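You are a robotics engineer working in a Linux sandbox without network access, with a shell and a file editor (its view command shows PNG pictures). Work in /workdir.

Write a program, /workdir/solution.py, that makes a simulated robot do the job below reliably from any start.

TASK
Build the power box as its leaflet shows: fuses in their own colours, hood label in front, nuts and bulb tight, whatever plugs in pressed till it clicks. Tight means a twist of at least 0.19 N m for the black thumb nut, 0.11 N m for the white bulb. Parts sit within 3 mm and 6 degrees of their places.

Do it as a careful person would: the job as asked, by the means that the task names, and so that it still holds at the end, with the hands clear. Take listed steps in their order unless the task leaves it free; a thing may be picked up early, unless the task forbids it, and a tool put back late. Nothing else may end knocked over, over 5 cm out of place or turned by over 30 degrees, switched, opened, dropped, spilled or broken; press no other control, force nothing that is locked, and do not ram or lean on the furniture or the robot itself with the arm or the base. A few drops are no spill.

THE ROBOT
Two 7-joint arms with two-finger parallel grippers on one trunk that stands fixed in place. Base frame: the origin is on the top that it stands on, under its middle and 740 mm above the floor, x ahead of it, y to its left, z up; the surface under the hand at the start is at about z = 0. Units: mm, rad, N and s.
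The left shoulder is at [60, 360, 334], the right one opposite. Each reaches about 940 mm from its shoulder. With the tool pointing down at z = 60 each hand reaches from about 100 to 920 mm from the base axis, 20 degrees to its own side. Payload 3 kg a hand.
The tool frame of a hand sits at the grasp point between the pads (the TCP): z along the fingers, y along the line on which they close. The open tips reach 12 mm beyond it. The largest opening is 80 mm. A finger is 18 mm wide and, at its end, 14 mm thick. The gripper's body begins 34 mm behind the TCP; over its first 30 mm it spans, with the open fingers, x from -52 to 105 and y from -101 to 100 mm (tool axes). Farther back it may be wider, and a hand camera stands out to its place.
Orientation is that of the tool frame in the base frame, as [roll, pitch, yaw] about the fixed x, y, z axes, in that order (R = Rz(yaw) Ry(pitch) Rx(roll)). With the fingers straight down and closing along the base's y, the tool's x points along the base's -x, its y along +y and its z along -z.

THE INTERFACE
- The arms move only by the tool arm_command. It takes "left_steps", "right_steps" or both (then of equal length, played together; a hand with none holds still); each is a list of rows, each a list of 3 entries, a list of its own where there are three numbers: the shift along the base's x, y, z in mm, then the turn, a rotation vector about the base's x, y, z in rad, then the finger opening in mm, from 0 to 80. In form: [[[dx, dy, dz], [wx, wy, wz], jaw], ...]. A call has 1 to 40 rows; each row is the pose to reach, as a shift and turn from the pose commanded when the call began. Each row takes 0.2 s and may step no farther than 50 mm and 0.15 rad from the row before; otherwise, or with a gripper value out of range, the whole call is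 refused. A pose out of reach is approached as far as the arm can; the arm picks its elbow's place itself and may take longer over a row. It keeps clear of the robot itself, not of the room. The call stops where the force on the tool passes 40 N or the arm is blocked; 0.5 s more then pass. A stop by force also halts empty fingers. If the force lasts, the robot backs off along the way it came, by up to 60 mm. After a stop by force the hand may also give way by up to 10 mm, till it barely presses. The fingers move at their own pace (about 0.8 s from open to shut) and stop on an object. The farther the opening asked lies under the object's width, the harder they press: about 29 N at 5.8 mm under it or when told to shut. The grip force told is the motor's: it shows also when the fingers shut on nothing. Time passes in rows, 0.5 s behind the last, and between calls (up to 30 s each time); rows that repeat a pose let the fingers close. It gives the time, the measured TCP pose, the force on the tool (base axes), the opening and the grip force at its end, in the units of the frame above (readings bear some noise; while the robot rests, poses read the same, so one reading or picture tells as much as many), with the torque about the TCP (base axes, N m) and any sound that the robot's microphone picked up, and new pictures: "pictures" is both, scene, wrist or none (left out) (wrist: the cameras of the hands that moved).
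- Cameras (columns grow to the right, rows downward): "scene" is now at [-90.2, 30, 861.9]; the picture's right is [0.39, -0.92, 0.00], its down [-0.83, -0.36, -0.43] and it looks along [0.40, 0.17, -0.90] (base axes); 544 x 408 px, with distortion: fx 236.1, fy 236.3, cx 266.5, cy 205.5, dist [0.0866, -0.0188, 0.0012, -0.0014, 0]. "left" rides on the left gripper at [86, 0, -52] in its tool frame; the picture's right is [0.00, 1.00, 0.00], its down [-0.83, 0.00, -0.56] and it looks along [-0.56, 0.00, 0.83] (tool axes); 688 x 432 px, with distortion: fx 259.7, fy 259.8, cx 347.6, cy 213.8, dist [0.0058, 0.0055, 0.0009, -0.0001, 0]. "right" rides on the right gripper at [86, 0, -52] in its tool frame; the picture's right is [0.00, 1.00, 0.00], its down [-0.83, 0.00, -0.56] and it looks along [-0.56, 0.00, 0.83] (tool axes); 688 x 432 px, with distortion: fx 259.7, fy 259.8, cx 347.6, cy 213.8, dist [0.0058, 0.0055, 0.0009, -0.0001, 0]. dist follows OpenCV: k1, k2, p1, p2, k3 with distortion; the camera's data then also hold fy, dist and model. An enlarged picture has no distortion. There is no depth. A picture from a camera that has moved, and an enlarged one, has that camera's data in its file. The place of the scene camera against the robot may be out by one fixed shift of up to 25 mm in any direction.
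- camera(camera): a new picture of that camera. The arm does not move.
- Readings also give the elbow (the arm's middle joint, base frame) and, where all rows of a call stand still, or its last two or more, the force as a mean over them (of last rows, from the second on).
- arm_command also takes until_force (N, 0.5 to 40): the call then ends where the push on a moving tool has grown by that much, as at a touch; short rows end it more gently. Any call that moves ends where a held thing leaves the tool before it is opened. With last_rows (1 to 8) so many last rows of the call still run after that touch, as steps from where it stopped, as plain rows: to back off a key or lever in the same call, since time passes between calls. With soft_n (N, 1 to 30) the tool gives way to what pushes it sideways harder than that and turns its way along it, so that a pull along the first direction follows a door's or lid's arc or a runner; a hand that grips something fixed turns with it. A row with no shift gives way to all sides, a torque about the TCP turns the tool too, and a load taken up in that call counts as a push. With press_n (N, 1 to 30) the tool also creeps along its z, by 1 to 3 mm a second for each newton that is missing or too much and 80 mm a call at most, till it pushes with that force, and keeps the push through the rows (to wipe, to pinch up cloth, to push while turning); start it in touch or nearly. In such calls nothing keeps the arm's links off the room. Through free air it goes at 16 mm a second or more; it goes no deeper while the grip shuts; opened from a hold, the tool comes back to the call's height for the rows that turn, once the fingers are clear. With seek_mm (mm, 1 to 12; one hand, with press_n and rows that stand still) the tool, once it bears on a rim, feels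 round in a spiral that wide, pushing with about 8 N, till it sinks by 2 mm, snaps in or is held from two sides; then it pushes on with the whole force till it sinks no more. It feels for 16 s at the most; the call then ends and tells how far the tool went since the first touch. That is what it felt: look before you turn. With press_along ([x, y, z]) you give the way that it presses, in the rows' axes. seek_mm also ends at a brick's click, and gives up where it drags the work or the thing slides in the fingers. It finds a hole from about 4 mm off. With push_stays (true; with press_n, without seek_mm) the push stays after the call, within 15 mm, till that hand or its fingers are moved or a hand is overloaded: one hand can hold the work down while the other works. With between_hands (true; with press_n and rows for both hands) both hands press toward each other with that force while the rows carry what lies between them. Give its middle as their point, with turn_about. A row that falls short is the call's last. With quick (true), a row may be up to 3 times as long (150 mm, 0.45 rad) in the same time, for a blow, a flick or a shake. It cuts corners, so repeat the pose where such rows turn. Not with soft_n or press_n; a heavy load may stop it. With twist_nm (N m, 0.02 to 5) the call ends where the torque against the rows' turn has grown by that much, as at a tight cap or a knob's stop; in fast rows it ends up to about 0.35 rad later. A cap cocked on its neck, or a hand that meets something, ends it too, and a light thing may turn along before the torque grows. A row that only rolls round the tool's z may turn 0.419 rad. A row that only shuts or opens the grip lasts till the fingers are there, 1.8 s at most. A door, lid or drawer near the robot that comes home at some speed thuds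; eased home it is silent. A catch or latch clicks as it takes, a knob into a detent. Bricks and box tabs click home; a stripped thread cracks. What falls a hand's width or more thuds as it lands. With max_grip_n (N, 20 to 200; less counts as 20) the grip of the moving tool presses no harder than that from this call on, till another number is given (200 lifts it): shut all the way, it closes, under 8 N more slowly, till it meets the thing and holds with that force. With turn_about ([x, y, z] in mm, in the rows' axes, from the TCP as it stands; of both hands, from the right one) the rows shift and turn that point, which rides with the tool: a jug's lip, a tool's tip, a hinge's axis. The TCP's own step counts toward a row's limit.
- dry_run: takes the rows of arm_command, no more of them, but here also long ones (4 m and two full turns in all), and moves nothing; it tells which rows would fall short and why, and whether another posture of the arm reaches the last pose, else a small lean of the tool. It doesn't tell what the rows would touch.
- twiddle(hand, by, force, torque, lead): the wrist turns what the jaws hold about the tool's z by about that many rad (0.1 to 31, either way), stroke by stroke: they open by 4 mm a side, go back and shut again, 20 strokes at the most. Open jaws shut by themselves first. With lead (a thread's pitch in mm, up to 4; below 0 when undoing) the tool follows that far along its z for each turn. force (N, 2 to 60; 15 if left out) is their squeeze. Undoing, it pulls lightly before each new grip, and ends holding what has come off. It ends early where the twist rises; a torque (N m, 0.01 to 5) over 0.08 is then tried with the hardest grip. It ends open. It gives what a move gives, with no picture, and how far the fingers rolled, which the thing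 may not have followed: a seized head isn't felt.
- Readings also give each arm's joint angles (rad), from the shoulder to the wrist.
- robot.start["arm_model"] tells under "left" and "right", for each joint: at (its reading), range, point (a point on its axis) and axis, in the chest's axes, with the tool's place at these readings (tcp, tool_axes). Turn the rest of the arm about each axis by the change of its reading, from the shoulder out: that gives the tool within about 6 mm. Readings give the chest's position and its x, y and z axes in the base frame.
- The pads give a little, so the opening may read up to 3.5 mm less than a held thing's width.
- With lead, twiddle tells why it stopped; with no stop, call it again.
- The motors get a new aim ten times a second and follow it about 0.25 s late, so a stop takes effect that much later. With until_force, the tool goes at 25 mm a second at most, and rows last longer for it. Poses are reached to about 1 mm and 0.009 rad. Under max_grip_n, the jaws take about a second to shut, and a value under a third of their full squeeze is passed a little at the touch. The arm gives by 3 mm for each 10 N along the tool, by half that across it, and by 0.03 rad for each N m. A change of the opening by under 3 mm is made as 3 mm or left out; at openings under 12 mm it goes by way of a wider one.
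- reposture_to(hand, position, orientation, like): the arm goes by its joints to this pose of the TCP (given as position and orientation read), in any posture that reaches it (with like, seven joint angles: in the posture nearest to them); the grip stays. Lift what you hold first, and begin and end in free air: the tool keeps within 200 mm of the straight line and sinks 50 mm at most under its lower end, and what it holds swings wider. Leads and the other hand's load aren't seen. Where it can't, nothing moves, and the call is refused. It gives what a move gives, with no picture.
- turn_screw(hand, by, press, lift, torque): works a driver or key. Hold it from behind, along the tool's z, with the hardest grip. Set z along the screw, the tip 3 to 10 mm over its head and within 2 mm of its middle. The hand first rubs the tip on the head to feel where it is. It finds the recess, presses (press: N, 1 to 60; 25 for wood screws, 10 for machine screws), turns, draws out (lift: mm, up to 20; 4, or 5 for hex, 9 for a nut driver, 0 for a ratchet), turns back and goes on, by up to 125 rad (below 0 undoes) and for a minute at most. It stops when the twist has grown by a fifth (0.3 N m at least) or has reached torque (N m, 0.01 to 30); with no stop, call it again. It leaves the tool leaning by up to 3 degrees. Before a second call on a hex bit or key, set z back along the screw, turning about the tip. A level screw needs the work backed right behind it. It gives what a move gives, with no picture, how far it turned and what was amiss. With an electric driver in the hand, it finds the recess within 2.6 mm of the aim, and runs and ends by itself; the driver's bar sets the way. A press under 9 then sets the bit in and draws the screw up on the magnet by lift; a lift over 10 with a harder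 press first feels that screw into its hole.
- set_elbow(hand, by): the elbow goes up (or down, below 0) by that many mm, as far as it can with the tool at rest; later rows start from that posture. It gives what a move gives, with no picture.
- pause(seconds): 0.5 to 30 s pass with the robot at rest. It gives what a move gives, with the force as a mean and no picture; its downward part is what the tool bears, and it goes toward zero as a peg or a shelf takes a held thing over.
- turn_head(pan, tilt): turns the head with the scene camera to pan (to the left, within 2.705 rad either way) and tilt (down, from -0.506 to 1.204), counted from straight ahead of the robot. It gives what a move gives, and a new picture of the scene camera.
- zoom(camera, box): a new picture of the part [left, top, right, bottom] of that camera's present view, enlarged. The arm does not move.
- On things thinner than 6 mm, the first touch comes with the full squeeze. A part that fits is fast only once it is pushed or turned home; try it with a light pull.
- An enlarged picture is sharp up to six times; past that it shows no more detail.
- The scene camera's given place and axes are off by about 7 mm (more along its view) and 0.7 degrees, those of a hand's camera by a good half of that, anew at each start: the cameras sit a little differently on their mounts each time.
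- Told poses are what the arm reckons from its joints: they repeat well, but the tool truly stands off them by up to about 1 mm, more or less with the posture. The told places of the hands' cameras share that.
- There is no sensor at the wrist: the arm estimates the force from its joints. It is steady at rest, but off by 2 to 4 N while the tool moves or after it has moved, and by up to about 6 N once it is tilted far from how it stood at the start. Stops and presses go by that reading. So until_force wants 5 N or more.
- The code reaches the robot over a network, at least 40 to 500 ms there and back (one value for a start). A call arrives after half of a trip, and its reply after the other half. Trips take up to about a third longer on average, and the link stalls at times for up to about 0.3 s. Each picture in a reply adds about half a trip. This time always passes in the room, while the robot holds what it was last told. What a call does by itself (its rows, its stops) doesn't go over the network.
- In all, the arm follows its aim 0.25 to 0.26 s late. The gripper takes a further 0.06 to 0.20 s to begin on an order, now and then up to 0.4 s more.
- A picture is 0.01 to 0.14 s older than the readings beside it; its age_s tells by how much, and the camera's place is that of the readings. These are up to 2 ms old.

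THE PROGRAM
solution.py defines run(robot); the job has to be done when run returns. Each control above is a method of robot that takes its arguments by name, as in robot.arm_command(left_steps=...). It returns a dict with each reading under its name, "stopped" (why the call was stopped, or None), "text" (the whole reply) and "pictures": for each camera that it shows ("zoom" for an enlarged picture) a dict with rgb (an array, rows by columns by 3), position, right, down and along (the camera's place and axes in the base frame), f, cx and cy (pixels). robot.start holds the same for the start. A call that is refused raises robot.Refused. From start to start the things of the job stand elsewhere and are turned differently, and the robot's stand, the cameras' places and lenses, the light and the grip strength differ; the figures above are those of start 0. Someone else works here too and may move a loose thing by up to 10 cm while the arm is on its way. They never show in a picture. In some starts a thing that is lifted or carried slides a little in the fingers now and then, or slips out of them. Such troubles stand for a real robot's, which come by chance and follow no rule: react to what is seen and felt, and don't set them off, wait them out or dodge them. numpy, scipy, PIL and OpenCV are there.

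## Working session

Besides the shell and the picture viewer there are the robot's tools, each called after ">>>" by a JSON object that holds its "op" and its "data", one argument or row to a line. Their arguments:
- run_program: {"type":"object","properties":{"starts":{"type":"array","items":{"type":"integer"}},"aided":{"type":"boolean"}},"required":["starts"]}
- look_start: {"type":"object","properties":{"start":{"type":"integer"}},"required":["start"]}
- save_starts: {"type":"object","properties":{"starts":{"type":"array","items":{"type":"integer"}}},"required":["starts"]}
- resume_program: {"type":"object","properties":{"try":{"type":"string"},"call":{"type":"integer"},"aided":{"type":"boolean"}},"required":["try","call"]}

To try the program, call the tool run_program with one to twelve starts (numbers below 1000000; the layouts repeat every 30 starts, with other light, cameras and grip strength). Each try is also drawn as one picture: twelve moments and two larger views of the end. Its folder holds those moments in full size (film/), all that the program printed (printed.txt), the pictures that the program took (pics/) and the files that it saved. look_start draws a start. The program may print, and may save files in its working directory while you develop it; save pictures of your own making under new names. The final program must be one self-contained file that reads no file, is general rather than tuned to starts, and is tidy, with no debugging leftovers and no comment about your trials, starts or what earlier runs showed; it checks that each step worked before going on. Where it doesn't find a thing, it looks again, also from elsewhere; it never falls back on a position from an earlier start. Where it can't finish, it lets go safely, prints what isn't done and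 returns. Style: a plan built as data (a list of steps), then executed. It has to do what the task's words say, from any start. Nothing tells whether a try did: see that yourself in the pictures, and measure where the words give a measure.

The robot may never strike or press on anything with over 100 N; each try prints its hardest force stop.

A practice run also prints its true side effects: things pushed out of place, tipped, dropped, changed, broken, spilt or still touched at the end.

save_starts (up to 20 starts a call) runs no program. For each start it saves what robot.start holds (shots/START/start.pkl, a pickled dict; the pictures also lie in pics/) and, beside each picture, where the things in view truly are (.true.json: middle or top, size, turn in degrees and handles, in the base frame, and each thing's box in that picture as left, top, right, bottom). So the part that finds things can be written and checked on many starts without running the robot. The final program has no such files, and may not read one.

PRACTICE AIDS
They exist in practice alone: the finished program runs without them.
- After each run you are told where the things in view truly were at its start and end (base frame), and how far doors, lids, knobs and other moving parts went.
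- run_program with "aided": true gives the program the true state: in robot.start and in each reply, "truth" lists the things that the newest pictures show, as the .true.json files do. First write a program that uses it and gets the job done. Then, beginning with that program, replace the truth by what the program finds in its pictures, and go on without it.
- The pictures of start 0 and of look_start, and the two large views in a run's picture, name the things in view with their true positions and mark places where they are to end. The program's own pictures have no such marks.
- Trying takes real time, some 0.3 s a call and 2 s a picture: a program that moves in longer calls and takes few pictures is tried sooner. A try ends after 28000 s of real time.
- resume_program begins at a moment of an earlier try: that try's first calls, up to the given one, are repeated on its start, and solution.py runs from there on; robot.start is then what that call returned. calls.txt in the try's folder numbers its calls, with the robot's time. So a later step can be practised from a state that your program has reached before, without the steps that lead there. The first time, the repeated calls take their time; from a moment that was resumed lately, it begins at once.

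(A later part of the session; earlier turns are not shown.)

>>> {"op": "run_program", "data": {
  "starts": [153,168,170,169,177,179,178,176,158,160]
}}

```text
start 153: the program ran to its end; ended at 1059 s after 768 calls; force stops 0; side effects: none; picture: runs/050_start153/film.png
truly, at the start (base frame, mm): power box chassis middle [257.0, 284.0, 51.0], turned -91.0 degrees; large blue cell middle [267.0, -86.0, 34.0], turned 149.0 degrees; large blue cell middle [107.0, 225.0, 34.0], turned -55.0 degrees; large blue cell middle [182.0, -90.0, 34.0], turned 34.0 degrees; large blue cell middle [89.0, 138.0, 34.0], turned 67.0 degrees; large blue cell middle [244.0, 20.0, 34.0], turned -126.0 degrees; large blue cell middle [484.0, -161.0, 34.0], turned -37.0 degrees; contact plate middle [409.0, 333.0, 9.0], turned -87.0 degrees; red fuse middle [395.0, 80.0, 25.0], turned -90.0 degrees; blue fuse middle [396.0, -39.0, 25.0], turned 125.0 degrees; yellow relay middle [520.0, -33.0, 20.0], turned -126.0 degrees; charger board middle [395.0, -89.0, 34.0], turned -90.0 degrees; black thumb nut middle [402.0, 207.0, 8.0], turned -99.0 degrees; black thumb nut middle [300.0, 52.0, 8.0], turned -94.0 degrees; orange hood middle [243.0, 630.0, 68.0], turned 153.0 degrees; red isolator plug middle [395.0, -140.0, 27.0], turned -90.0 degrees
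truly, at the end (base frame, mm): power box chassis middle [257.0, 284.0, 51.0], turned -91.0 degrees; contact plate middle [258.0, 323.0, 91.0], turned 89.0 degrees; red fuse middle [214.0, 206.0, 36.0], turned -91.0 degrees; blue fuse middle [298.0, 206.0, 35.0], turned 89.0 degrees; yellow relay middle [256.0, 207.0, 38.0], turned -91.0 degrees; black thumb nut middle [259.0, 396.0, 95.0], turned -29.0 degrees; orange hood middle [257.0, 284.0, 82.0], turned -91.0 degrees; red isolator plug middle [256.0, 192.0, 142.0], turned -17.0 degrees; white bulb middle [259.0, 376.0, 155.0], turned -180.0 degrees; power box leaflet middle [581.0, 315.0, 133.0], turned -90.0 degrees
bulb into LAMP: the bulb lies otherwise than was thought
built 16 calls 768 cpu 105 MB 434

start 168: the program ran to its end; ended at 1189 s after 864 calls; force stops 0; side effects: none; picture: runs/050_start168/film.png
truly, at the start (base frame, mm): power box chassis middle [260.0, 230.0, 51.0], turned 86.0 degrees; large blue cell middle [336.0, -187.0, 34.0], turned 132.0 degrees; large blue cell middle [446.0, 101.0, 34.0], turned -146.0 degrees; large blue cell middle [175.0, -107.0, 34.0], turned 88.0 degrees; large blue cell middle [320.0, -2.0, 34.0], turned 76.0 degrees; large blue cell middle [96.0, 222.0, 34.0], turned -25.0 degrees; large blue cell middle [143.0, 18.0, 34.0], turned -86.0 degrees; contact plate middle [415.0, 330.0, 9.0], turned -95.0 degrees; red fuse middle [424.0, 6.0, 25.0], turned -90.0 degrees; blue fuse middle [425.0, -54.0, 25.0], turned -90.0 degrees; yellow relay middle [30.0, -227.0, 20.0], turned 134.0 degrees; charger board middle [426.0, -163.0, 34.0], turned -90.0 degrees; black thumb nut middle [406.0, 208.0, 8.0], turned -91.0 degrees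; black thumb nut middle [384.0, 157.0, 8.0], turned -85.0 degrees; orange hood middle [241.0, 598.0, 68.0], turned -130.0 degrees; red isolator plug middle [446.0, -323.0, 21.0], turned 146.0 degrees
truly, at the end (base frame, mm): power box chassis middle [260.0, 229.0, 51.0], turned 86.0 degrees; large blue cell middle [283.0, 188.0, 48.0], turned 96.0 degrees; contact plate middle [256.0, 189.0, 91.0], turned -94.0 degrees; red fuse middle [308.0, 305.0, 35.0], turned -94.0 degrees; black thumb nut middle [262.0, 261.0, 95.0], turned -126.0 degrees; black thumb nut middle [251.0, 118.0, 95.0], turned -148.0 degrees; orange hood middle [260.0, 229.0, 82.0], turned 86.0 degrees; red isolator plug middle [266.0, 321.0, 142.0], turned -18.0 degrees; white bulb middle [253.0, 138.0, 155.0], turned 7.0 degrees; power box leaflet middle [586.0, 164.0, 133.0], turned -91.0 degrees; wooden fuse holder middle [425.0, -105.0, 10.0], turned -90.0 degrees; wooden bulb holder middle [255.0, -220.0, 11.0], turned -90.0 degrees
relay into its socket: the arm didn't get where it was sent
relay into its socket: the arm didn't get where it was sent
relay into its socket: there is no clear way
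hood on, label in front: the chassis isn't where it was
hood on, label in front: the way in isn't as planned
built 16 calls 864 cpu 169 MB 379

start 170: the program ran to its end; ended at 1248 s after 831 calls; force stops 0; side effects: none; picture: runs/050_start170/film.png
truly, at the start (base frame, mm): power box chassis middle [258.0, 131.0, 51.0], turned -77.0 degrees; large blue cell middle [161.0, -142.0, 34.0], turned 136.0 degrees; large blue cell middle [344.0, -189.0, 34.0], turned -87.0 degrees; large blue cell middle [97.0, 46.0, 34.0], turned 79.0 degrees; large blue cell middle [328.0, -64.0, 34.0], turned -88.0 degrees; large blue cell middle [544.0, -187.0, 34.0], turned 22.0 degrees; large blue cell middle [272.0, -175.0, 34.0], turned -74.0 degrees; contact plate middle [427.0, 239.0, 9.0], turned -94.0 degrees; red fuse middle [445.0, -20.0, 25.0], turned -90.0 degrees; blue fuse middle [445.0, -80.0, 25.0], turned -90.0 degrees; yellow relay middle [516.0, 28.0, 20.0], turned 106.0 degrees; charger board middle [445.0, -189.0, 34.0], turned -90.0 degrees; black thumb nut middle [399.0, 74.0, 8.0], turned -107.0 degrees; black thumb nut middle [443.0, 70.0, 8.0], turned 0.0 degrees; orange hood middle [314.0, 535.0, 68.0], turned 52.0 degrees; red isolator plug middle [462.0, -306.0, 21.0], turned -105.0 degrees
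truly, at the end (base frame, mm): power box chassis middle [257.0, 130.0, 51.0], turned -77.0 degrees; large blue cell middle [274.0, 174.0, 48.0], turned 39.0 degrees; contact plate middle [248.0, 170.0, 91.0], turned -77.0 degrees; red fuse middle [234.0, 45.0, 35.0], turned -77.0 degrees; blue fuse middle [316.0, 64.0, 35.0], turned -77.0 degrees; yellow relay middle [274.0, 55.0, 38.0], turned -77.0 degrees; black thumb nut middle [233.0, 239.0, 95.0], turned -146.0 degrees; black thumb nut middle [264.0, 99.0, 95.0], turned -30.0 degrees; orange hood middle [257.0, 130.0, 82.0], turned -77.0 degrees; red isolator plug middle [277.0, 40.0, 142.0], turned -13.0 degrees; white bulb middle [237.0, 220.0, 155.0], turned -154.0 degrees
relay into its socket: the relay is turned otherwise than was thought
built 16 calls 831 cpu 123 MB 375

start 169: the program ran to its end; ended at 1234 s after 855 calls; force stops 0; side effects: none; picture: runs/050_start169/film.png
truly, at the start (base frame, mm): power box chassis middle [301.0, 239.0, 51.0], turned -85.0 degrees; large blue cell middle [170.0, 176.0, 34.0], turned -81.0 degrees; large blue cell middle [320.0, -58.0, 34.0], turned 60.0 degrees; large blue cell middle [108.0, 25.0, 34.0], turned 171.0 degrees; large blue cell middle [406.0, -274.0, 34.0], turned -169.0 degrees; large blue cell middle [609.0, -104.0, 34.0], turned -69.0 degrees; large blue cell middle [263.0, -284.0, 34.0], turned 92.0 degrees; contact plate middle [463.0, 360.0, 9.0], turned -91.0 degrees; red fuse middle [464.0, 74.0, 25.0], turned -90.0 degrees; blue fuse middle [465.0, -46.0, 25.0], turned 77.0 degrees; yellow relay middle [389.0, -194.0, 20.0], turned 71.0 degrees; charger board middle [463.0, -95.0, 34.0], turned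 -90.0 degrees; black thumb nut middle [456.0, 212.0, 8.0], turned -38.0 degrees; black thumb nut middle [427.0, 142.0, 8.0], turned -71.0 degrees; orange hood middle [276.0, 610.0, 68.0], turned 164.0 degrees; red isolator plug middle [462.0, -146.0, 27.0], turned -90.0 degrees
truly, at the end (base frame, mm): power box chassis middle [301.0, 239.0, 51.0], turned -85.0 degrees; large blue cell middle [323.0, 281.0, 48.0], turned -60.0 degrees; contact plate middle [297.0, 279.0, 91.0], turned -85.0 degrees; red fuse middle [266.0, 157.0, 35.0], turned -85.0 degrees; blue fuse middle [350.0, 164.0, 35.0], turned 95.0 degrees; black thumb nut middle [291.0, 350.0, 95.0], turned -34.0 degrees; black thumb nut middle [304.0, 207.0, 95.0], turned -87.0 degrees; orange hood middle [301.0, 239.0, 82.0], turned -85.0 degrees; red isolator plug middle [309.0, 147.0, 142.0], turned -78.0 degrees; white bulb middle [293.0, 330.0, 155.0], turned -171.0 degrees; power box leaflet middle [646.0, 189.0, 133.0], turned -84.0 degrees
built 16 calls 855 cpu 101 MB 346

start 177: the program ran to its end; ended at 1117 s after 794 calls; force stops 0; side effects: none; picture: runs/050_start177/film.png
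truly, at the start (base frame, mm): power box chassis middle [264.0, 253.0, 51.0], turned -87.0 degrees; large blue cell middle [105.0, -116.0, 34.0], turned -120.0 degrees; large blue cell middle [89.0, 183.0, 34.0], turned -90.0 degrees; large blue cell middle [245.0, -148.0, 34.0], turned -80.0 degrees; large blue cell middle [192.0, -63.0, 34.0], turned -16.0 degrees; large blue cell middle [520.0, -106.0, 34.0], turned -70.0 degrees; large blue cell middle [540.0, -195.0, 34.0], turned -117.0 degrees; contact plate middle [414.0, 343.0, 9.0], turned -97.0 degrees; red fuse middle [395.0, 30.0, 25.0], turned -90.0 degrees; blue fuse middle [395.0, -30.0, 25.0], turned -90.0 degrees; yellow relay middle [41.0, 94.0, 20.0], turned -53.0 degrees; charger board middle [395.0, -139.0, 34.0], turned -90.0 degrees; black thumb nut middle [440.0, 130.0, 8.0], turned -131.0 degrees; black thumb nut middle [327.0, 30.0, 8.0], turned -119.0 degrees; orange hood middle [269.0, 594.0, 68.0], turned 92.0 degrees; red isolator plug middle [468.0, -192.0, 21.0], turned -170.0 degrees
truly, at the end (base frame, mm): power box chassis middle [264.0, 253.0, 51.0], turned -87.0 degrees; large blue cell middle [286.0, 335.0, 48.0], turned -21.0 degrees; contact plate middle [263.0, 294.0, 91.0], turned -87.0 degrees; red fuse middle [227.0, 173.0, 35.0], turned -87.0 degrees; blue fuse middle [310.0, 178.0, 35.0], turned -87.0 degrees; black thumb nut middle [258.0, 365.0, 95.0], turned 23.0 degrees; orange hood middle [264.0, 253.0, 82.0], turned -87.0 degrees; red isolator plug middle [269.0, 161.0, 142.0], turned -124.0 degrees; white bulb middle [259.0, 345.0, 155.0], turned -87.0 degrees; power box leaflet middle [598.0, 184.0, 133.0], turned -90.0 degrees
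built 16 calls 794 cpu 120 MB 422

start 179: the program ran to its end; ended at 919 s after 735 calls; force stops 0; side effects: none; picture: runs/050_start179/film.png
truly, at the start (base frame, mm): power box chassis middle [309.0, 243.0, 51.0], turned -90.0 degrees; large blue cell middle [173.0, 78.0, 34.0], turned -117.0 degrees; large blue cell middle [590.0, -56.0, 34.0], turned 10.0 degrees; large blue cell middle [88.0, -8.0, 34.0], turned 79.0 degrees; large blue cell middle [559.0, 16.0, 34.0], turned -40.0 degrees; large blue cell middle [594.0, -140.0, 34.0], turned 55.0 degrees; large blue cell middle [502.0, -229.0, 34.0], turned 113.0 degrees; contact plate middle [451.0, 390.0, 9.0], turned -92.0 degrees; red fuse middle [443.0, 84.0, 25.0], turned -89.0 degrees; blue fuse middle [444.0, 24.0, 25.0], turned -89.0 degrees; yellow relay middle [483.0, 270.0, 20.0], turned -122.0 degrees; charger board middle [445.0, -85.0, 34.0], turned -89.0 degrees; black thumb nut middle [417.0, 240.0, 8.0], turned -83.0 degrees; black thumb nut middle [496.0, 215.0, 8.0], turned -81.0 degrees; orange hood middle [471.0, 648.0, 68.0], turned -153.0 degrees; red isolator plug middle [446.0, -136.0, 27.0], turned -89.0 degrees
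truly, at the end (base frame, mm): power box chassis middle [309.0, 242.0, 51.0], turned -90.0 degrees; large blue cell middle [284.0, 282.0, 48.0], turned 103.0 degrees; large blue cell middle [336.0, 322.0, 48.0], turned -91.0 degrees; large blue cell middle [335.0, 281.0, 48.0], turned 64.0 degrees; large blue cell middle [284.0, 242.0, 48.0], turned 171.0 degrees; contact plate middle [310.0, 282.0, 91.0], turned -91.0 degrees; red fuse middle [267.0, 165.0, 35.0], turned -90.0 degrees; blue fuse middle [351.0, 164.0, 35.0], turned -90.0 degrees; yellow relay middle [309.0, 165.0, 38.0], turned 90.0 degrees; charger board middle [308.0, 123.0, 43.0], turned -90.0 degrees; black thumb nut middle [310.0, 354.0, 95.0], turned -95.0 degrees; black thumb nut middle [309.0, 210.0, 95.0], turned -79.0 degrees; orange hood middle [309.0, 242.0, 82.0], turned -90.0 degrees; red isolator plug middle [308.0, 150.0, 142.0], turned -80.0 degrees; white bulb middle [310.0, 334.0, 155.0], turned 110.0 degrees; power box leaflet middle [638.0, 273.0, 133.0], turned -93.0 degrees
relay into its socket: the relay is turned otherwise than was thought
bulb into LAMP: the bulb lies otherwise than was thought
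built 16 calls 735 cpu 96 MB 341

start 178: the program ran to its end; ended at 1156 s after 789 calls; force stops 1, the hardest at 40 N; side effects: none; picture: runs/050_start178/film.png
truly, at the start (base frame, mm): power box chassis middle [214.0, 103.0, 51.0], turned 3.0 degrees; large blue cell middle [245.0, 257.0, 34.0], turned -17.0 degrees; large blue cell middle [375.0, -160.0, 34.0], turned 5.0 degrees; large blue cell middle [347.0, -68.0, 34.0], turned 4.0 degrees; large blue cell middle [128.0, -43.0, 34.0], turned -134.0 degrees; large blue cell middle [223.0, -37.0, 34.0], turned -96.0 degrees; large blue cell middle [178.0, -150.0, 34.0], turned 148.0 degrees; contact plate middle [468.0, 338.0, 9.0], turned -85.0 degrees; red fuse middle [445.0, 80.0, 25.0], turned -90.0 degrees; blue fuse middle [445.0, 20.0, 25.0], turned -90.0 degrees; yellow relay middle [540.0, -125.0, 20.0], turned 75.0 degrees; charger board middle [445.0, -89.0, 34.0], turned -90.0 degrees; black thumb nut middle [336.0, 222.0, 8.0], turned -84.0 degrees; black thumb nut middle [406.0, 197.0, 8.0], turned -115.0 degrees; orange hood middle [256.0, 490.0, 68.0], turned -100.0 degrees; red isolator plug middle [494.0, -201.0, 21.0], turned 116.0 degrees
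truly, at the end (base frame, mm): contact plate middle [174.0, 100.0, 91.0], turned 3.0 degrees; red fuse middle [294.0, 65.0, 35.0], turned 3.0 degrees; blue fuse middle [290.0, 149.0, 35.0], turned 3.0 degrees; yellow relay middle [291.0, 107.0, 38.0], turned 3.0 degrees; charger board middle [333.0, 109.0, 43.0], turned 3.0 degrees; orange hood middle [214.0, 103.0, 82.0], turned 3.0 degrees; red isolator plug middle [306.0, 107.0, 142.0], turned -177.0 degrees; white bulb middle [122.0, 98.0, 155.0], turned 5.0 degrees; wooden bulb holder middle [305.0, -170.0, 11.0], turned -90.0 degrees; wooden fuse holder middle [446.0, -30.0, 10.0], turned -90.0 degrees
built 16 calls 788 cpu 102 MB 368

start 176: the program ran to its end; ended at 1331 s after 839 calls; force stops 0; side effects: none; picture: runs/050_start176/film.png
truly, at the start (base frame, mm): power box chassis middle [227.0, 138.0, 51.0], turned 62.0 degrees; large blue cell middle [187.0, -141.0, 34.0], turned 83.0 degrees; large blue cell middle [330.0, -382.0, 34.0], turned -120.0 degrees; large blue cell middle [198.0, -216.0, 34.0], turned -146.0 degrees; large blue cell middle [610.0, -100.0, 34.0], turned 54.0 degrees; large blue cell middle [238.0, -83.0, 34.0], turned -82.0 degrees; large blue cell middle [258.0, -344.0, 34.0], turned -72.0 degrees; contact plate middle [467.0, 381.0, 9.0], turned 71.0 degrees; red fuse middle [454.0, -21.0, 25.0], turned -90.0 degrees; blue fuse middle [454.0, -81.0, 25.0], turned -90.0 degrees; yellow relay middle [407.0, 209.0, 20.0], turned 37.0 degrees; charger board middle [454.0, -190.0, 34.0], turned -90.0 degrees; black thumb nut middle [456.0, 147.0, 8.0], turned 85.0 degrees; black thumb nut middle [393.0, 111.0, 8.0], turned -71.0 degrees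; orange hood middle [277.0, 479.0, 68.0], turned -80.0 degrees; red isolator plug middle [531.0, -312.0, 21.0], turned 138.0 degrees
truly, at the end (base frame, mm): power box chassis middle [227.0, 137.0, 51.0], turned 62.0 degrees; large blue cell middle [167.0, 78.0, 48.0], turned 128.0 degrees; orange hood middle [227.0, 137.0, 82.0], turned 62.0 degrees; red isolator plug middle [270.0, 219.0, 142.0], turned -133.0 degrees; white bulb middle [184.0, 56.0, 155.0], turned 56.0 degrees; wooden bulb holder middle [272.0, -201.0, 11.0], turned -83.0 degrees; wooden fuse holder middle [454.0, -131.0, 10.0], turned -90.0 degrees
relay into its socket: the relay slipped out of the fingers
built 16 calls 838 cpu 145 MB 424

start 158: the program ran to its end; ended at 1101 s after 814 calls; force stops 1, the hardest at 40 N; side effects: none; picture: runs/050_start158/film.png
truly, at the start (base frame, mm): power box chassis middle [206.0, 177.0, 51.0], turned 16.0 degrees; large blue cell middle [310.0, -47.0, 34.0], turned 177.0 degrees; large blue cell middle [505.0, 69.0, 34.0], turned 52.0 degrees; large blue cell middle [560.0, -164.0, 34.0], turned 35.0 degrees; large blue cell middle [133.0, -35.0, 34.0], turned -14.0 degrees; large blue cell middle [607.0, -246.0, 34.0], turned -82.0 degrees; large blue cell middle [352.0, -124.0, 34.0], turned -16.0 degrees; contact plate middle [452.0, 271.0, 9.0], turned -87.0 degrees; red fuse middle [446.0, -18.0, 25.0], turned -90.0 degrees; blue fuse middle [446.0, -78.0, 25.0], turned -90.0 degrees; yellow relay middle [340.0, -339.0, 20.0], turned 75.0 degrees; charger board middle [446.0, -186.0, 34.0], turned -90.0 degrees; black thumb nut middle [398.0, 89.0, 8.0], turned -92.0 degrees; black thumb nut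 middle [445.0, 141.0, 8.0], turned -60.0 degrees; orange hood middle [315.0, 505.0, 68.0], turned 90.0 degrees; red isolator plug middle [447.0, -238.0, 27.0], turned -90.0 degrees
truly, at the end (base frame, mm): power box chassis middle [206.0, 177.0, 51.0], turned 16.0 degrees; large blue cell middle [160.0, 192.0, 48.0], turned 12.0 degrees; large blue cell middle [212.0, 152.0, 48.0], turned 50.0 degrees; large blue cell middle [198.0, 203.0, 48.0], turned -117.0 degrees; contact plate middle [167.0, 166.0, 91.0], turned 16.0 degrees; red fuse middle [293.0, 158.0, 35.0], turned -164.0 degrees; blue fuse middle [269.0, 239.0, 35.0], turned 16.0 degrees; black thumb nut middle [98.0, 147.0, 95.0], turned -89.0 degrees; orange hood middle [206.0, 177.0, 82.0], turned 16.0 degrees; white bulb middle [117.0, 153.0, 155.0], turned -84.0 degrees
red fuse into the red holder: there is too little room at the red fuse
relay into its socket: the relay didn't go in
contact plate over the studs: the contact plate isn't where it was
thumb nut 1 onto its stud: the thumb nut lies otherwise than was thought
thumb nut 2 onto its stud: the thumb nut lies otherwise than was thought
bulb into LAMP: the bulb lies otherwise than was thought
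bulb into LAMP: the bulb lies otherwise than was thought
built 16 calls 814 cpu 104 MB 330

start 160: the program ran to its end; ended at 1082 s after 788 calls; force stops 0; side effects: none; picture: runs/050_start160/film.png
truly, at the start (base frame, mm): power box chassis middle [300.0, 179.0, 51.0], turned -90.0 degrees; large blue cell middle [305.0, -361.0, 34.0], turned 22.0 degrees; large blue cell middle [507.0, -164.0, 34.0], turned 57.0 degrees; large blue cell middle [127.0, -229.0, 34.0], turned 94.0 degrees; large blue cell middle [187.0, 17.0, 34.0], turned -58.0 degrees; large blue cell middle [262.0, -158.0, 34.0], turned 46.0 degrees; large blue cell middle [107.0, -28.0, 34.0], turned 151.0 degrees; contact plate middle [466.0, 299.0, 9.0], turned -95.0 degrees; red fuse middle [418.0, -25.0, 25.0], turned -92.0 degrees; blue fuse middle [416.0, -85.0, 25.0], turned -92.0 degrees; yellow relay middle [310.0, -30.0, 20.0], turned 52.0 degrees; charger board middle [412.0, -194.0, 34.0], turned -92.0 degrees; black thumb nut middle [459.0, 108.0, 8.0], turned 65.0 degrees; black thumb nut middle [403.0, 35.0, 8.0], turned -91.0 degrees; orange hood middle [286.0, 546.0, 68.0], turned 172.0 degrees; red isolator plug middle [569.0, -225.0, 21.0], turned 146.0 degrees
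truly, at the end (base frame, mm): power box chassis middle [300.0, 179.0, 51.0], turned -90.0 degrees; contact plate middle [299.0, 219.0, 91.0], turned -90.0 degrees; orange hood middle [300.0, 179.0, 82.0], turned -90.0 degrees; red isolator plug middle [299.0, 87.0, 142.0], turned -127.0 degrees; white bulb middle [300.0, 271.0, 155.0], turned -114.0 degrees; power box leaflet middle [638.0, 94.0, 133.0], turned -93.0 degrees
built 16 calls 788 cpu 123 MB 418
```

```bash
cd /workdir; grep -h "   along" runs/050_*/log.txt | awk '{print $2,$(NF-4),$(NF-3),$(NF-1)}' | sort | awk '{printf "%s %s/%s; ", substr($1,1,2), $3,$4} $2=="True"{print "TRUE"}'; echo; grep -n -i -B4 -A3 "force on the tool\|passed 40\|stopped" runs/050_start178/log.txt runs/050_start158/log.txt | cut -c15-230 | head -40; cat dev/ctx.sh
```

```text
bu 0.19/0.26; bu 0.42/0.30; bu 0.56/0.43; bu 0.62/0.46; ra 0.39/0.26; ra 0.42/0.25; ra 0.44/0.24; ra 0.52/0.24; ra 0.54/0.19; ra 0.56/0.22; ra 0.57/0.21; ra 0.57/0.46; ra 0.58/0.19; ra 0.58/0.25; ra 0.58/0.43; ra 0.59/0.38; ra 0.61/0.30; ra 0.62/0.42; ra 0.63/0.39; ra 0.64/0.26; ra 0.64/0.32; ra 0.64/0.43; ra 0.65/0.37; ra 0.65/0.38; ra 0.65/0.46; ra 0.66/0.17; ra 0.66/0.46; ra 0.66/0.47; ra 0.67/0.47; ra 0.67/0.57; ra 0.68/0.36; ra 0.70/0.40; ra 0.70/0.40; ra 0.70/0.43; ra 0.71/0.56; ra 0.72/0.43; ra 0.74/0.34; ra 0.74/0.44; 
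178/log.txt-579-470 arm_co r 4x(0.7 0.3 -34.7 r0.2 j0) until_force=8 -> t 647.3 102.2 98.1 118.8 F -0.7 -0.5 -2.3 w 24.6 29.7 Tz 0.07
178/log.txt-580-   fit enter chassis 0.70 n8 [-0.1 -0.1  0.   0.  -0.   0. ] 
178/log.txt-581-472 arm_co r 1x(-0.4 -0.1 -0.1 r0.4 j0) -> t 648.6 102.5 98.4 119.0 F -1.0 -0.4 -1.9 w 24.6 30.1 Tz 0.11
178/log.txt-582-473 arm_co r 1x(-0.7 -0.4 -0.3 r0.3 j0) -> t 649.5 101.3 97.7 118.9 F -0.5 -0.1 -0.9 w 24.6 29.5 Tz 0.05
178/log.txt:583:474 arm_co r 4x(0.5 0.3 -17.2 r0.5 j0) until_force=6 -> t 651.0 101.4 97.3 108.5 F -0.2 -0.9 -1.6 w 24.6 30.2 stopped in row 4 (right hand): the force on the tool passed its limit at 40 N (the reading
178/log.txt-584-475 arm_co r 2x(0.4 0.7 -6.8 r0.4 j0) until_force=6 -> t 652.1 101.4 97.3 108.5 F -0.2 -0.8 -1.0 w 24.6 30.5 touch Tz 0.27
178/log.txt-585-476 arm_co r 1x(0.0 0.0 0.0 r0.0 j31) -> t 653.7 101.3 97.3 108.5 F -0.4 -0.6 -1.7 w 30.6 0.0 Tz 0.28
178/log.txt-586-477 arm_co r 1x(0.0 0.0 40.0 r0.0 j31) -> t 654.6 101.6 97.8 148.5 F -1.4 0.2 -0.9 w 30.6 0.0 Tz -0.02

178/log.txt-612-501 arm_co r 9x(0.0 0.0 0.0 r165.0 j15) twist_nm=0.25 -> t 698.3 101.4 96.6 107.6 F 0.1 -6.4 1.8 w 25.2 29.4 Tz 0.05
178/log.txt-613-502 arm_co r 9x(0.0 0.0 0.0 r164.9 j31) -> t 701.4 101.7 98.5 108.0 F -0.3 0.1 -2.3 w 31.2 0.0 Tz 0.01
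178/log.txt-614-503 arm_co r 9x(0.0 0.0 0.0 r165.0 j15) twist_nm=0.25 -> t 704.3 102.0 97.4 107.3 F 1.0 -5.6 -2.1 w 24.6 28.2 Tz -0.08
178/log.txt-615-504 arm_co r 9x(0.0 0.0 0.0 r165.2 j31) -> t 707.5 101.6 98.7 108.0 F -0.5 0.4 -2.3 w 30.6 0.0 Tz -0.14
178/log.txt:616:505 arm_co r 9x(0.0 0.0 0.0 r165.0 j15) twist_nm=0.25 -> t 709.5 102.8 97.2 107.4 F -0.3 -0.4 -2.0 w 25.1 30.0 stopped in row 5 (right hand): the torque grew by the amount asked; the commanded pose is
178/log.txt-617-506 arm_co r 4x(0.0 0.0 0.0 r62.0 j31) -> t 711.4 103.3 97.3 107.4 F -1.2 0.1 -2.1 w 31.1 0.0 Tz 0.07
178/log.txt-618-507 arm_co r 1x(-1.5 1.5 0.3 r0.8 j31) -> t 712.4 101.3 98.8 107.7 F -1.2 0.1 -2.2 w 31.1 0.0 Tz 0.04
178/log.txt-619-508 arm_co r 1x(0.5 0.0 0.0 r0.6 j31) -> t 713.3 101.6 98.5 107.7 F -1.0 0.1 -1.6 w 31.1 0.1 Tz 0.07

178/log.txt-635-524 arm_co r 9x(0.0 0.0 0.0 r165.0 j15) twist_nm=0.25 -> t 750.0 101.8 97.0 107.2 F -1.3 -6.5 -1.8 w 25.1 30.8 Tz -0.05
178/log.txt-636-525 arm_co r 9x(0.0 0.0 0.0 r165.2 j31) -> t 753.5 101.6 98.9 108.4 F -0.3 -1.6 -2.4 w 31.1 0.1 Tz 0.06
178/log.txt-637-526 arm_co r 9x(0.0 0.0 0.0 r165.0 j15) twist_nm=0.25 -> t 756.5 101.5 96.2 107.2 F -0.9 -4.9 -1.3 w 24.6 28.7 Tz -0.08
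178/log.txt-638-527 arm_co r 9x(0.0 0.0 0.0 r164.7 j31) -> t 759.6 102.2 98.8 107.4 F 0.1 -0.7 -1.1 w 30.6 0.1 Tz -0.08
178/log.txt:639:528 arm_co r 9x(0.0 0.0 0.0 r165.0 j15) twist_nm=0.25 -> t 762.7 102.3 96.9 107.3 F -0.9 0.6 -1.3 w 25.1 30.0 stopped in row 7 (right hand): the torque grew by the amount asked; the commanded pose is 
178/log.txt-640-529 arm_co r 6x(0.0 0.0 0.0 r104.9 j31) -> t 764.8 102.1 96.9 107.8 F -2.9 0.0 -2.4 w 31.1 0.1 Tz 0.04
178/log.txt-641-530 arm_co r 1x(-0.3 1.9 -0.1 r1.6 j31) -> t 765.7 101.8 98.4 107.6 F -1.8 -0.9 -2.6 w 31.1 0.1 Tz -0.01
178/log.txt-642-531 arm_co r 2x(0.0 0.0 0.0 r5.7 j15) -> t 767.1 102.8 97.9 107.4 F -1.0 -5.4 -1.7 w 24.6 29.0 Tz 0.09

178/log.txt-717-597 arm_co r 9x(0.0 0.0 0.0 r165.0 j15) twist_nm=0.25 -> t 867.1 245.4 103.3 106.5 F -5.2 -7.7 -1.6 w 25.2 29.8 Tz -0.07
178/log.txt-718-598 arm_co r 9x(0.0 0.0 0.0 r165.1 j31) -> t 870.4 246.7 106.3 106.9 F -0.9 -1.5 -2.9 w 31.2 0.0 Tz -0.21
178/log.txt-719-599 arm_co r 1x(-0.5 -0.3 0.3 r3.6 j31) -> t 871.4 245.2 105.9 107.7 F -1.1 -0.4 -2.5 w 31.2 0.1 Tz -0.22
178/log.txt-720-600 arm_co r 1x(1.0 0.1 -0.5 r0.6 j31) -> t 872.3 246.9 105.7 107.4 F -0.5 -0.6 -3.3 w 31.2 0.1 Tz -0.14
178/log.txt:721:601 arm_co r 9x(0.0 0.0 0.0 r165.0 j15) twist_nm=0.25 -> t 875.7 246.1 102.6 106.7 F 1.5 -0.2 -2.6 w 24.6 28.6 stopped in row 9 (right hand): the torque grew by the amount asked; the commanded pose is
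178/log.txt-722-602 arm_co r 7x(0.0 0.0 0.0 r122.8 j31) -> t 878.0 246.0 102.6 106.5 F -0.3 -0.3 -2.8 w 30.6 0.1 Tz -0.13
178/log.txt-723-603 arm_co r 1x(0.2 3.4 0.7 r0.5 j31) -> t 879.0 245.9 105.8 107.7 F -1.0 -0.9 -2.6 w 30.6 0.1 Tz -0.16
178/log.txt-724-604 arm_co r 1x(0.3 0.2 -0.5 r0.5 j31) -> t 880.0 247.1 106.0 107.2 F 0.0 -0.2 -2.8 w 30.6 0.1 Tz -0.12

178/log.txt-738-618 arm_co r 9x(0.0 0.0 0.0 r165.0 j15) twist_nm=0.25 -> t 912.9 245.5 103.6 106.7 F -3.8 -8.4 1.9 w 24.6 28.6 Tz -0.01
178/log.txt-739-619 arm_co r 9x(0.0 0.0 0.0 r165.3 j31) -> t 916.0 246.8 105.8 107.1 F -1.1 -0.2 -2.5 w 30.6 0.1 Tz -0.12
178/log.txt-740-620 arm_co r 1x(-0.6 0.2 0.1 r3.1 j31) -> t 916.9 246.3 106.2 106.8 F -0.9 -0.1 -2.3 w 30.6 0.0 Tz -0.02
178/log.txt-741-621 arm_co r 1x(-0.1 -0.2 0.4 r0.2 j31) -> t 917.8 246.3 106.3 106.9 F -1.3 0.6 -2.2 w 30.6 0.1 Tz -0.07
#!/bin/bash
# ctx.sh run : short context of each setback
grep -v -E 'arm_co [lr] [1-4]x\([-0-9. ]*r[0-9.]* j[0-9]*\) -> [^a-z]*t [^a-z]* w [-0-9. ]*$' $1/log.txt | sed 's/ Tz .*//; s/ cpu [0-9]*//; s/ F [-0-9. ]* w / w /; s/  */ /g' | grep -B${2:-6} -A${3:-0} -E '!! SETBACK|REFUSED' | cut -c1-${4:-190}
```

```bash
cd /workdir; dev/ctx.sh runs/050_start168 7 0 210 | tail -44
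```

```text
299 arm_co r 9x(20.9 -0.2 -243.9 r0.0 j35) -> t 362.1 4.0 -208.4 97.5 w 34.3 0.1
300 arm_co r 1x(17.4 -16.7 -17.0 r0.2 j35) -> t 362.9 20.3 -224.5 80.8 w 34.3 0.1
 examine right 13
 search relay 0.90 s0.81 bonus 0.08 [ 29. -225.3 -0.2] [-46.2 4.3 -1.8] [ 2.8 4.6 -0.2 2. 4.9 -0.5]
302 arm_co r 1x(6.7 2.8 0.0 r5.4 j35) -> t 364.6 27.5 -221.2 81.5 w 34.3 0.1
303 arm_co r 1x(-0.5 -0.5 -27.4 r0.4 j35) -> t 365.3 27.7 -221.0 80.1 w 34.3 0.1 right hand out of reach, approached as far as the arm can: row 1 (row 1: the arm would meet the robot's body; short by 26.0 mm an
304 arm_co r 1x(-0.7 -0.7 -26.0 r0.3 j35) -> t 366.1 27.6 -221.1 80.2 w 34.3 0.1 right hand out of reach, approached as far as the arm can: row 1 (row 1: the arm would meet the robot's body; short by 26.0 mm an
!! SETBACK the arm didn't get where it was sent
--
311 repost l -> t 389.2 570.8 472.5 375.0 w 15.9 0.1
312 repost l -> t 391.5 508.2 55.4 411.3 w 15.9 0.1
313 repost l -> t 394.2 126.6 -187.5 451.2 w 15.9 0.2
314 arm_co l 1x(0.0 0.0 0.0 r0.0 j34) -> t 395.9 125.7 -187.8 451.0 w 34.0 0.0
315 arm_co l 13x(-80.8 -17.1 -350.9 r0.0 j34) -> t 399.0 45.2 -204.9 100.0 w 34.0 0.1
316 arm_co l 1x(-17.6 -17.3 -17.2 r0.3 j34) -> t 399.8 32.7 -216.5 88.1 w 34.0 0.0 left hand out of reach, approached as far as the arm can: row 1 (row 1: the arm would meet the robot's body; short by 9.0 mm an
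317 arm_co l 1x(-5.1 -5.7 -5.3 r0.3 j34) -> t 400.5 32.7 -216.5 88.1 w 34.0 0.1 left hand out of reach, approached as far as the arm can: row 1 (row 1: the arm would meet the robot's body; short by 9.0 mm and 0
!! SETBACK the arm didn't get where it was sent
--
330 arm_co l 14x(-15.0 26.0 0.0 r0.0 j0) press_n=6 -> t 436.9 16.6 -201.7 54.1 w 0.0 31.5
331 arm_co l 2x(0.0 0.0 50.0 r0.0 j0) -> t 437.8 16.3 -200.9 102.1 w 0.0 31.8
 examine left 13
 search relay 0.84 s0.72 bonus 0.1 [ 16.1 -202.3 -0.8] [-45.2 -0. 0.4] [ 0.2 0.1 -0.8 0.1 -0.5 0.8]
== state 0332 call 332
-- take relay [ 16.1 -202.3 -0.8] [-45.2 -0. 0.4] left cost 2.6 jaw 34 [ 15.9 -202.4 26.2] [134.7 15. 179.6]
333 arm_co l 1x(0.0 0.0 40.0 r0.0 j0) -> t 449.1 16.4 -201.2 142.3 w 0.0 31.7
!! SETBACK there is no clear way
--
629 repost r -> t 865.9 -277.8 -823.4 421.3 w 31.6 0.0
630 arm_co r 1x(-0.3 -1.1 -29.5 r0.2 j31) -> t 867.4 -278.5 -825.2 392.3 w 31.6 0.0
631 repost l -> t 870.5 300.8 705.2 254.3 w 0.0 31.6
632 repost l -> t 874.0 260.6 230.1 192.6 w 0.0 31.7
633 arm_co l 1x(0.0 0.0 0.0 r0.0 j76) -> t 875.3 260.4 230.1 192.4 w 75.3 0.1
634 arm_co l 1x(0.2 -0.1 0.3 r0.3 j76) -> t 876.1 260.4 230.1 192.4 w 75.3 0.1
 fit check_host chassis 0.00 0.00 n0 [0. 0. 0. 0. 0. 0.] FAILED
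!! SETBACK the chassis isn't where it was
--
== state 0666 call 666
-- deliver hood [240.2 599.1 50.3] [-129.7 0. -0.7]
667 arm_co l 4x(0.1 -0.0 120.0 r0.0 j0) -> t 912.0 240.9 598.3 299.5 w 15.9 40.7
668 repost l -> t 916.2 261.8 229.5 307.0 w 15.9 41.3 the left upper arm leant on something, up to 17 N
669 arm_co l 1x(-0.1 -0.5 -30.7 r0.0 j0) -> t 917.0 261.3 228.3 275.6 w 15.9 40.9
670 arm_co l 1x(0.4 0.7 -29.3 r0.3 j0) -> t 917.7 261.8 229.2 246.1 w 15.9 41.0
 fit check_hold hood 0.08 0.74 0.75 n342 [ 0. -13.2 -0.1 -10.3 0.3 -0.1] 
!! SETBACK the way in isn't as planned
```

```bash
cd /workdir; dev/ctx.sh runs/050_start158 4 0 200; grep -h "passed its limit" runs/050_start158/log.txt | cut -c1-150
```

```text
 examine right 16
 fit check_neighbours rack 0.57 n96 [-4.8 0.1 -0.1 -0. 0.1 0.1] 
 fit check_neighbours blue fuse 0.80 n87 [ 1.2 -1.1 0.1 -0. 0. 0.2] 
 search red fuse 0.85 s0.80 bonus 0.08 [447.5 -12.1 1.5] [-89.9 2.8 1. ] [ 1.4 5.9 -6.5 2.6 -0.8 -0.2]
!! SETBACK there is too little room at the red fuse
--
351 arm_co r 1x(0.4 -0.2 -1.6 r0.1 j0) until_force=6 -> t 441.2 270.2 -24.3 32.4 w 27.5 36.0
352 arm_co r 1x(0.0 0.0 0.0 r0.0 j34) -> t 443.2 270.2 -24.3 32.4 w 34.5 0.0
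353 arm_co r 2x(0.0 0.0 40.0 r0.0 j34) -> t 444.4 270.6 -24.6 70.7 w 34.5 0.0
 fit set_down relay 0.74 n271 [ 0. 0.3 -1.1 0. -0.2 0. ] 
!! SETBACK the relay didn't go in
--
 fit check_neighbours hood 0.79 n14 [ 0.2 -0.7 -0.1 0. -0. -0. ] 
 fit check_neighbours chassis 0.00 n0 [0. 0. 0. 0. 0. 0.] FAILED
 fit check_neighbours thumb nut 0.63 n118 [ 1. -0.7 0. 0.1 0.1 0.2] 
 search contact plate 0.72 s0.54 bonus 0.1 [452.3 270. -0.3] [92.8 0.1 0.1] [ 0.6 -0.5 -0.3 0. 0.1 0. ]
!! SETBACK the contact plate isn't where it was
--
465 arm_co r 1x(0.1 -0.2 -29.9 r0.2 j31) -> t 574.3 397.8 88.7 64.4 w 30.7 0.2
 examine right 18
 fit check_neighbours chassis 0.62 n225 [ 2.6 -0.1 1.1 -0.3 -0.3 -0.1] 
 search thumb nut 0.84 s0.69 bonus 0.08 [434.7 48. 0. ] [-91.3 0.5 -0. ] [ 36.8 -40.8 0. 0.4 0.1 0. ]
!! SETBACK the thumb nut lies otherwise than was thought
--
569 arm_co r 1x(0.1 0.4 -29.4 r0.2 j31) -> t 740.7 434.6 48.2 65.3 w 30.7 0.1
 examine right 18
 fit check_neighbours rack 0.61 n54 [0.7 0.1 0.1 0. 0. 0.1] 
 search thumb nut 0.82 s0.73 bonus 0.1 [442.9 36.5 -0.1] [-57.1 -1. -0.6] [ 8.3 -11.5 -0.1 -1.7 -0.1 -0. ]
!! SETBACK the thumb nut lies otherwise than was thought
--
 examine right 11
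 fit check_neighbours rack 0.79 n13 [ 0.1 0. 0. -0. 0. 0.1] 
 fit check_neighbours bulb stand 0.33 n170 [0. 0. 0. 0. 0. 0.] FAILED
 search bulb 0.81 s0.89 bonus -0.08 [ 285.4 -193.5 14.8] [73.3 -1. 33. ] [ 3.3 8. -2.9 12.7 -7.2 -9.3]
!! SETBACK the bulb lies otherwise than was thought
--
 examine right 11
 fit check_neighbours rack 0.72 n103 [-0.4 0. -0.8 0. -0.3 0.1] 
 fit check_neighbours bulb stand 0.45 n183 [-1. -0.8 0.4 0. 0.1 -1.7] 
 search bulb 0.83 s0.87 bonus 0.08 [ 307.4 -200.4 6.5] [124.2 -0.3 -0.3] [ 22. -6.9 -8.3 -9.9 -31.5 -0.3]
!! SETBACK the bulb lies otherwise than was thought
729 arm_co r 5x(-0.8 -0.8 0.0 r0.0 j0) press_n=30 -> t 979.6 295.3 202.4 155.7 F -1.6 -0.4 1.4 w 24.9 35.8 heard: snap stopped in row 4 (right hand): 
```

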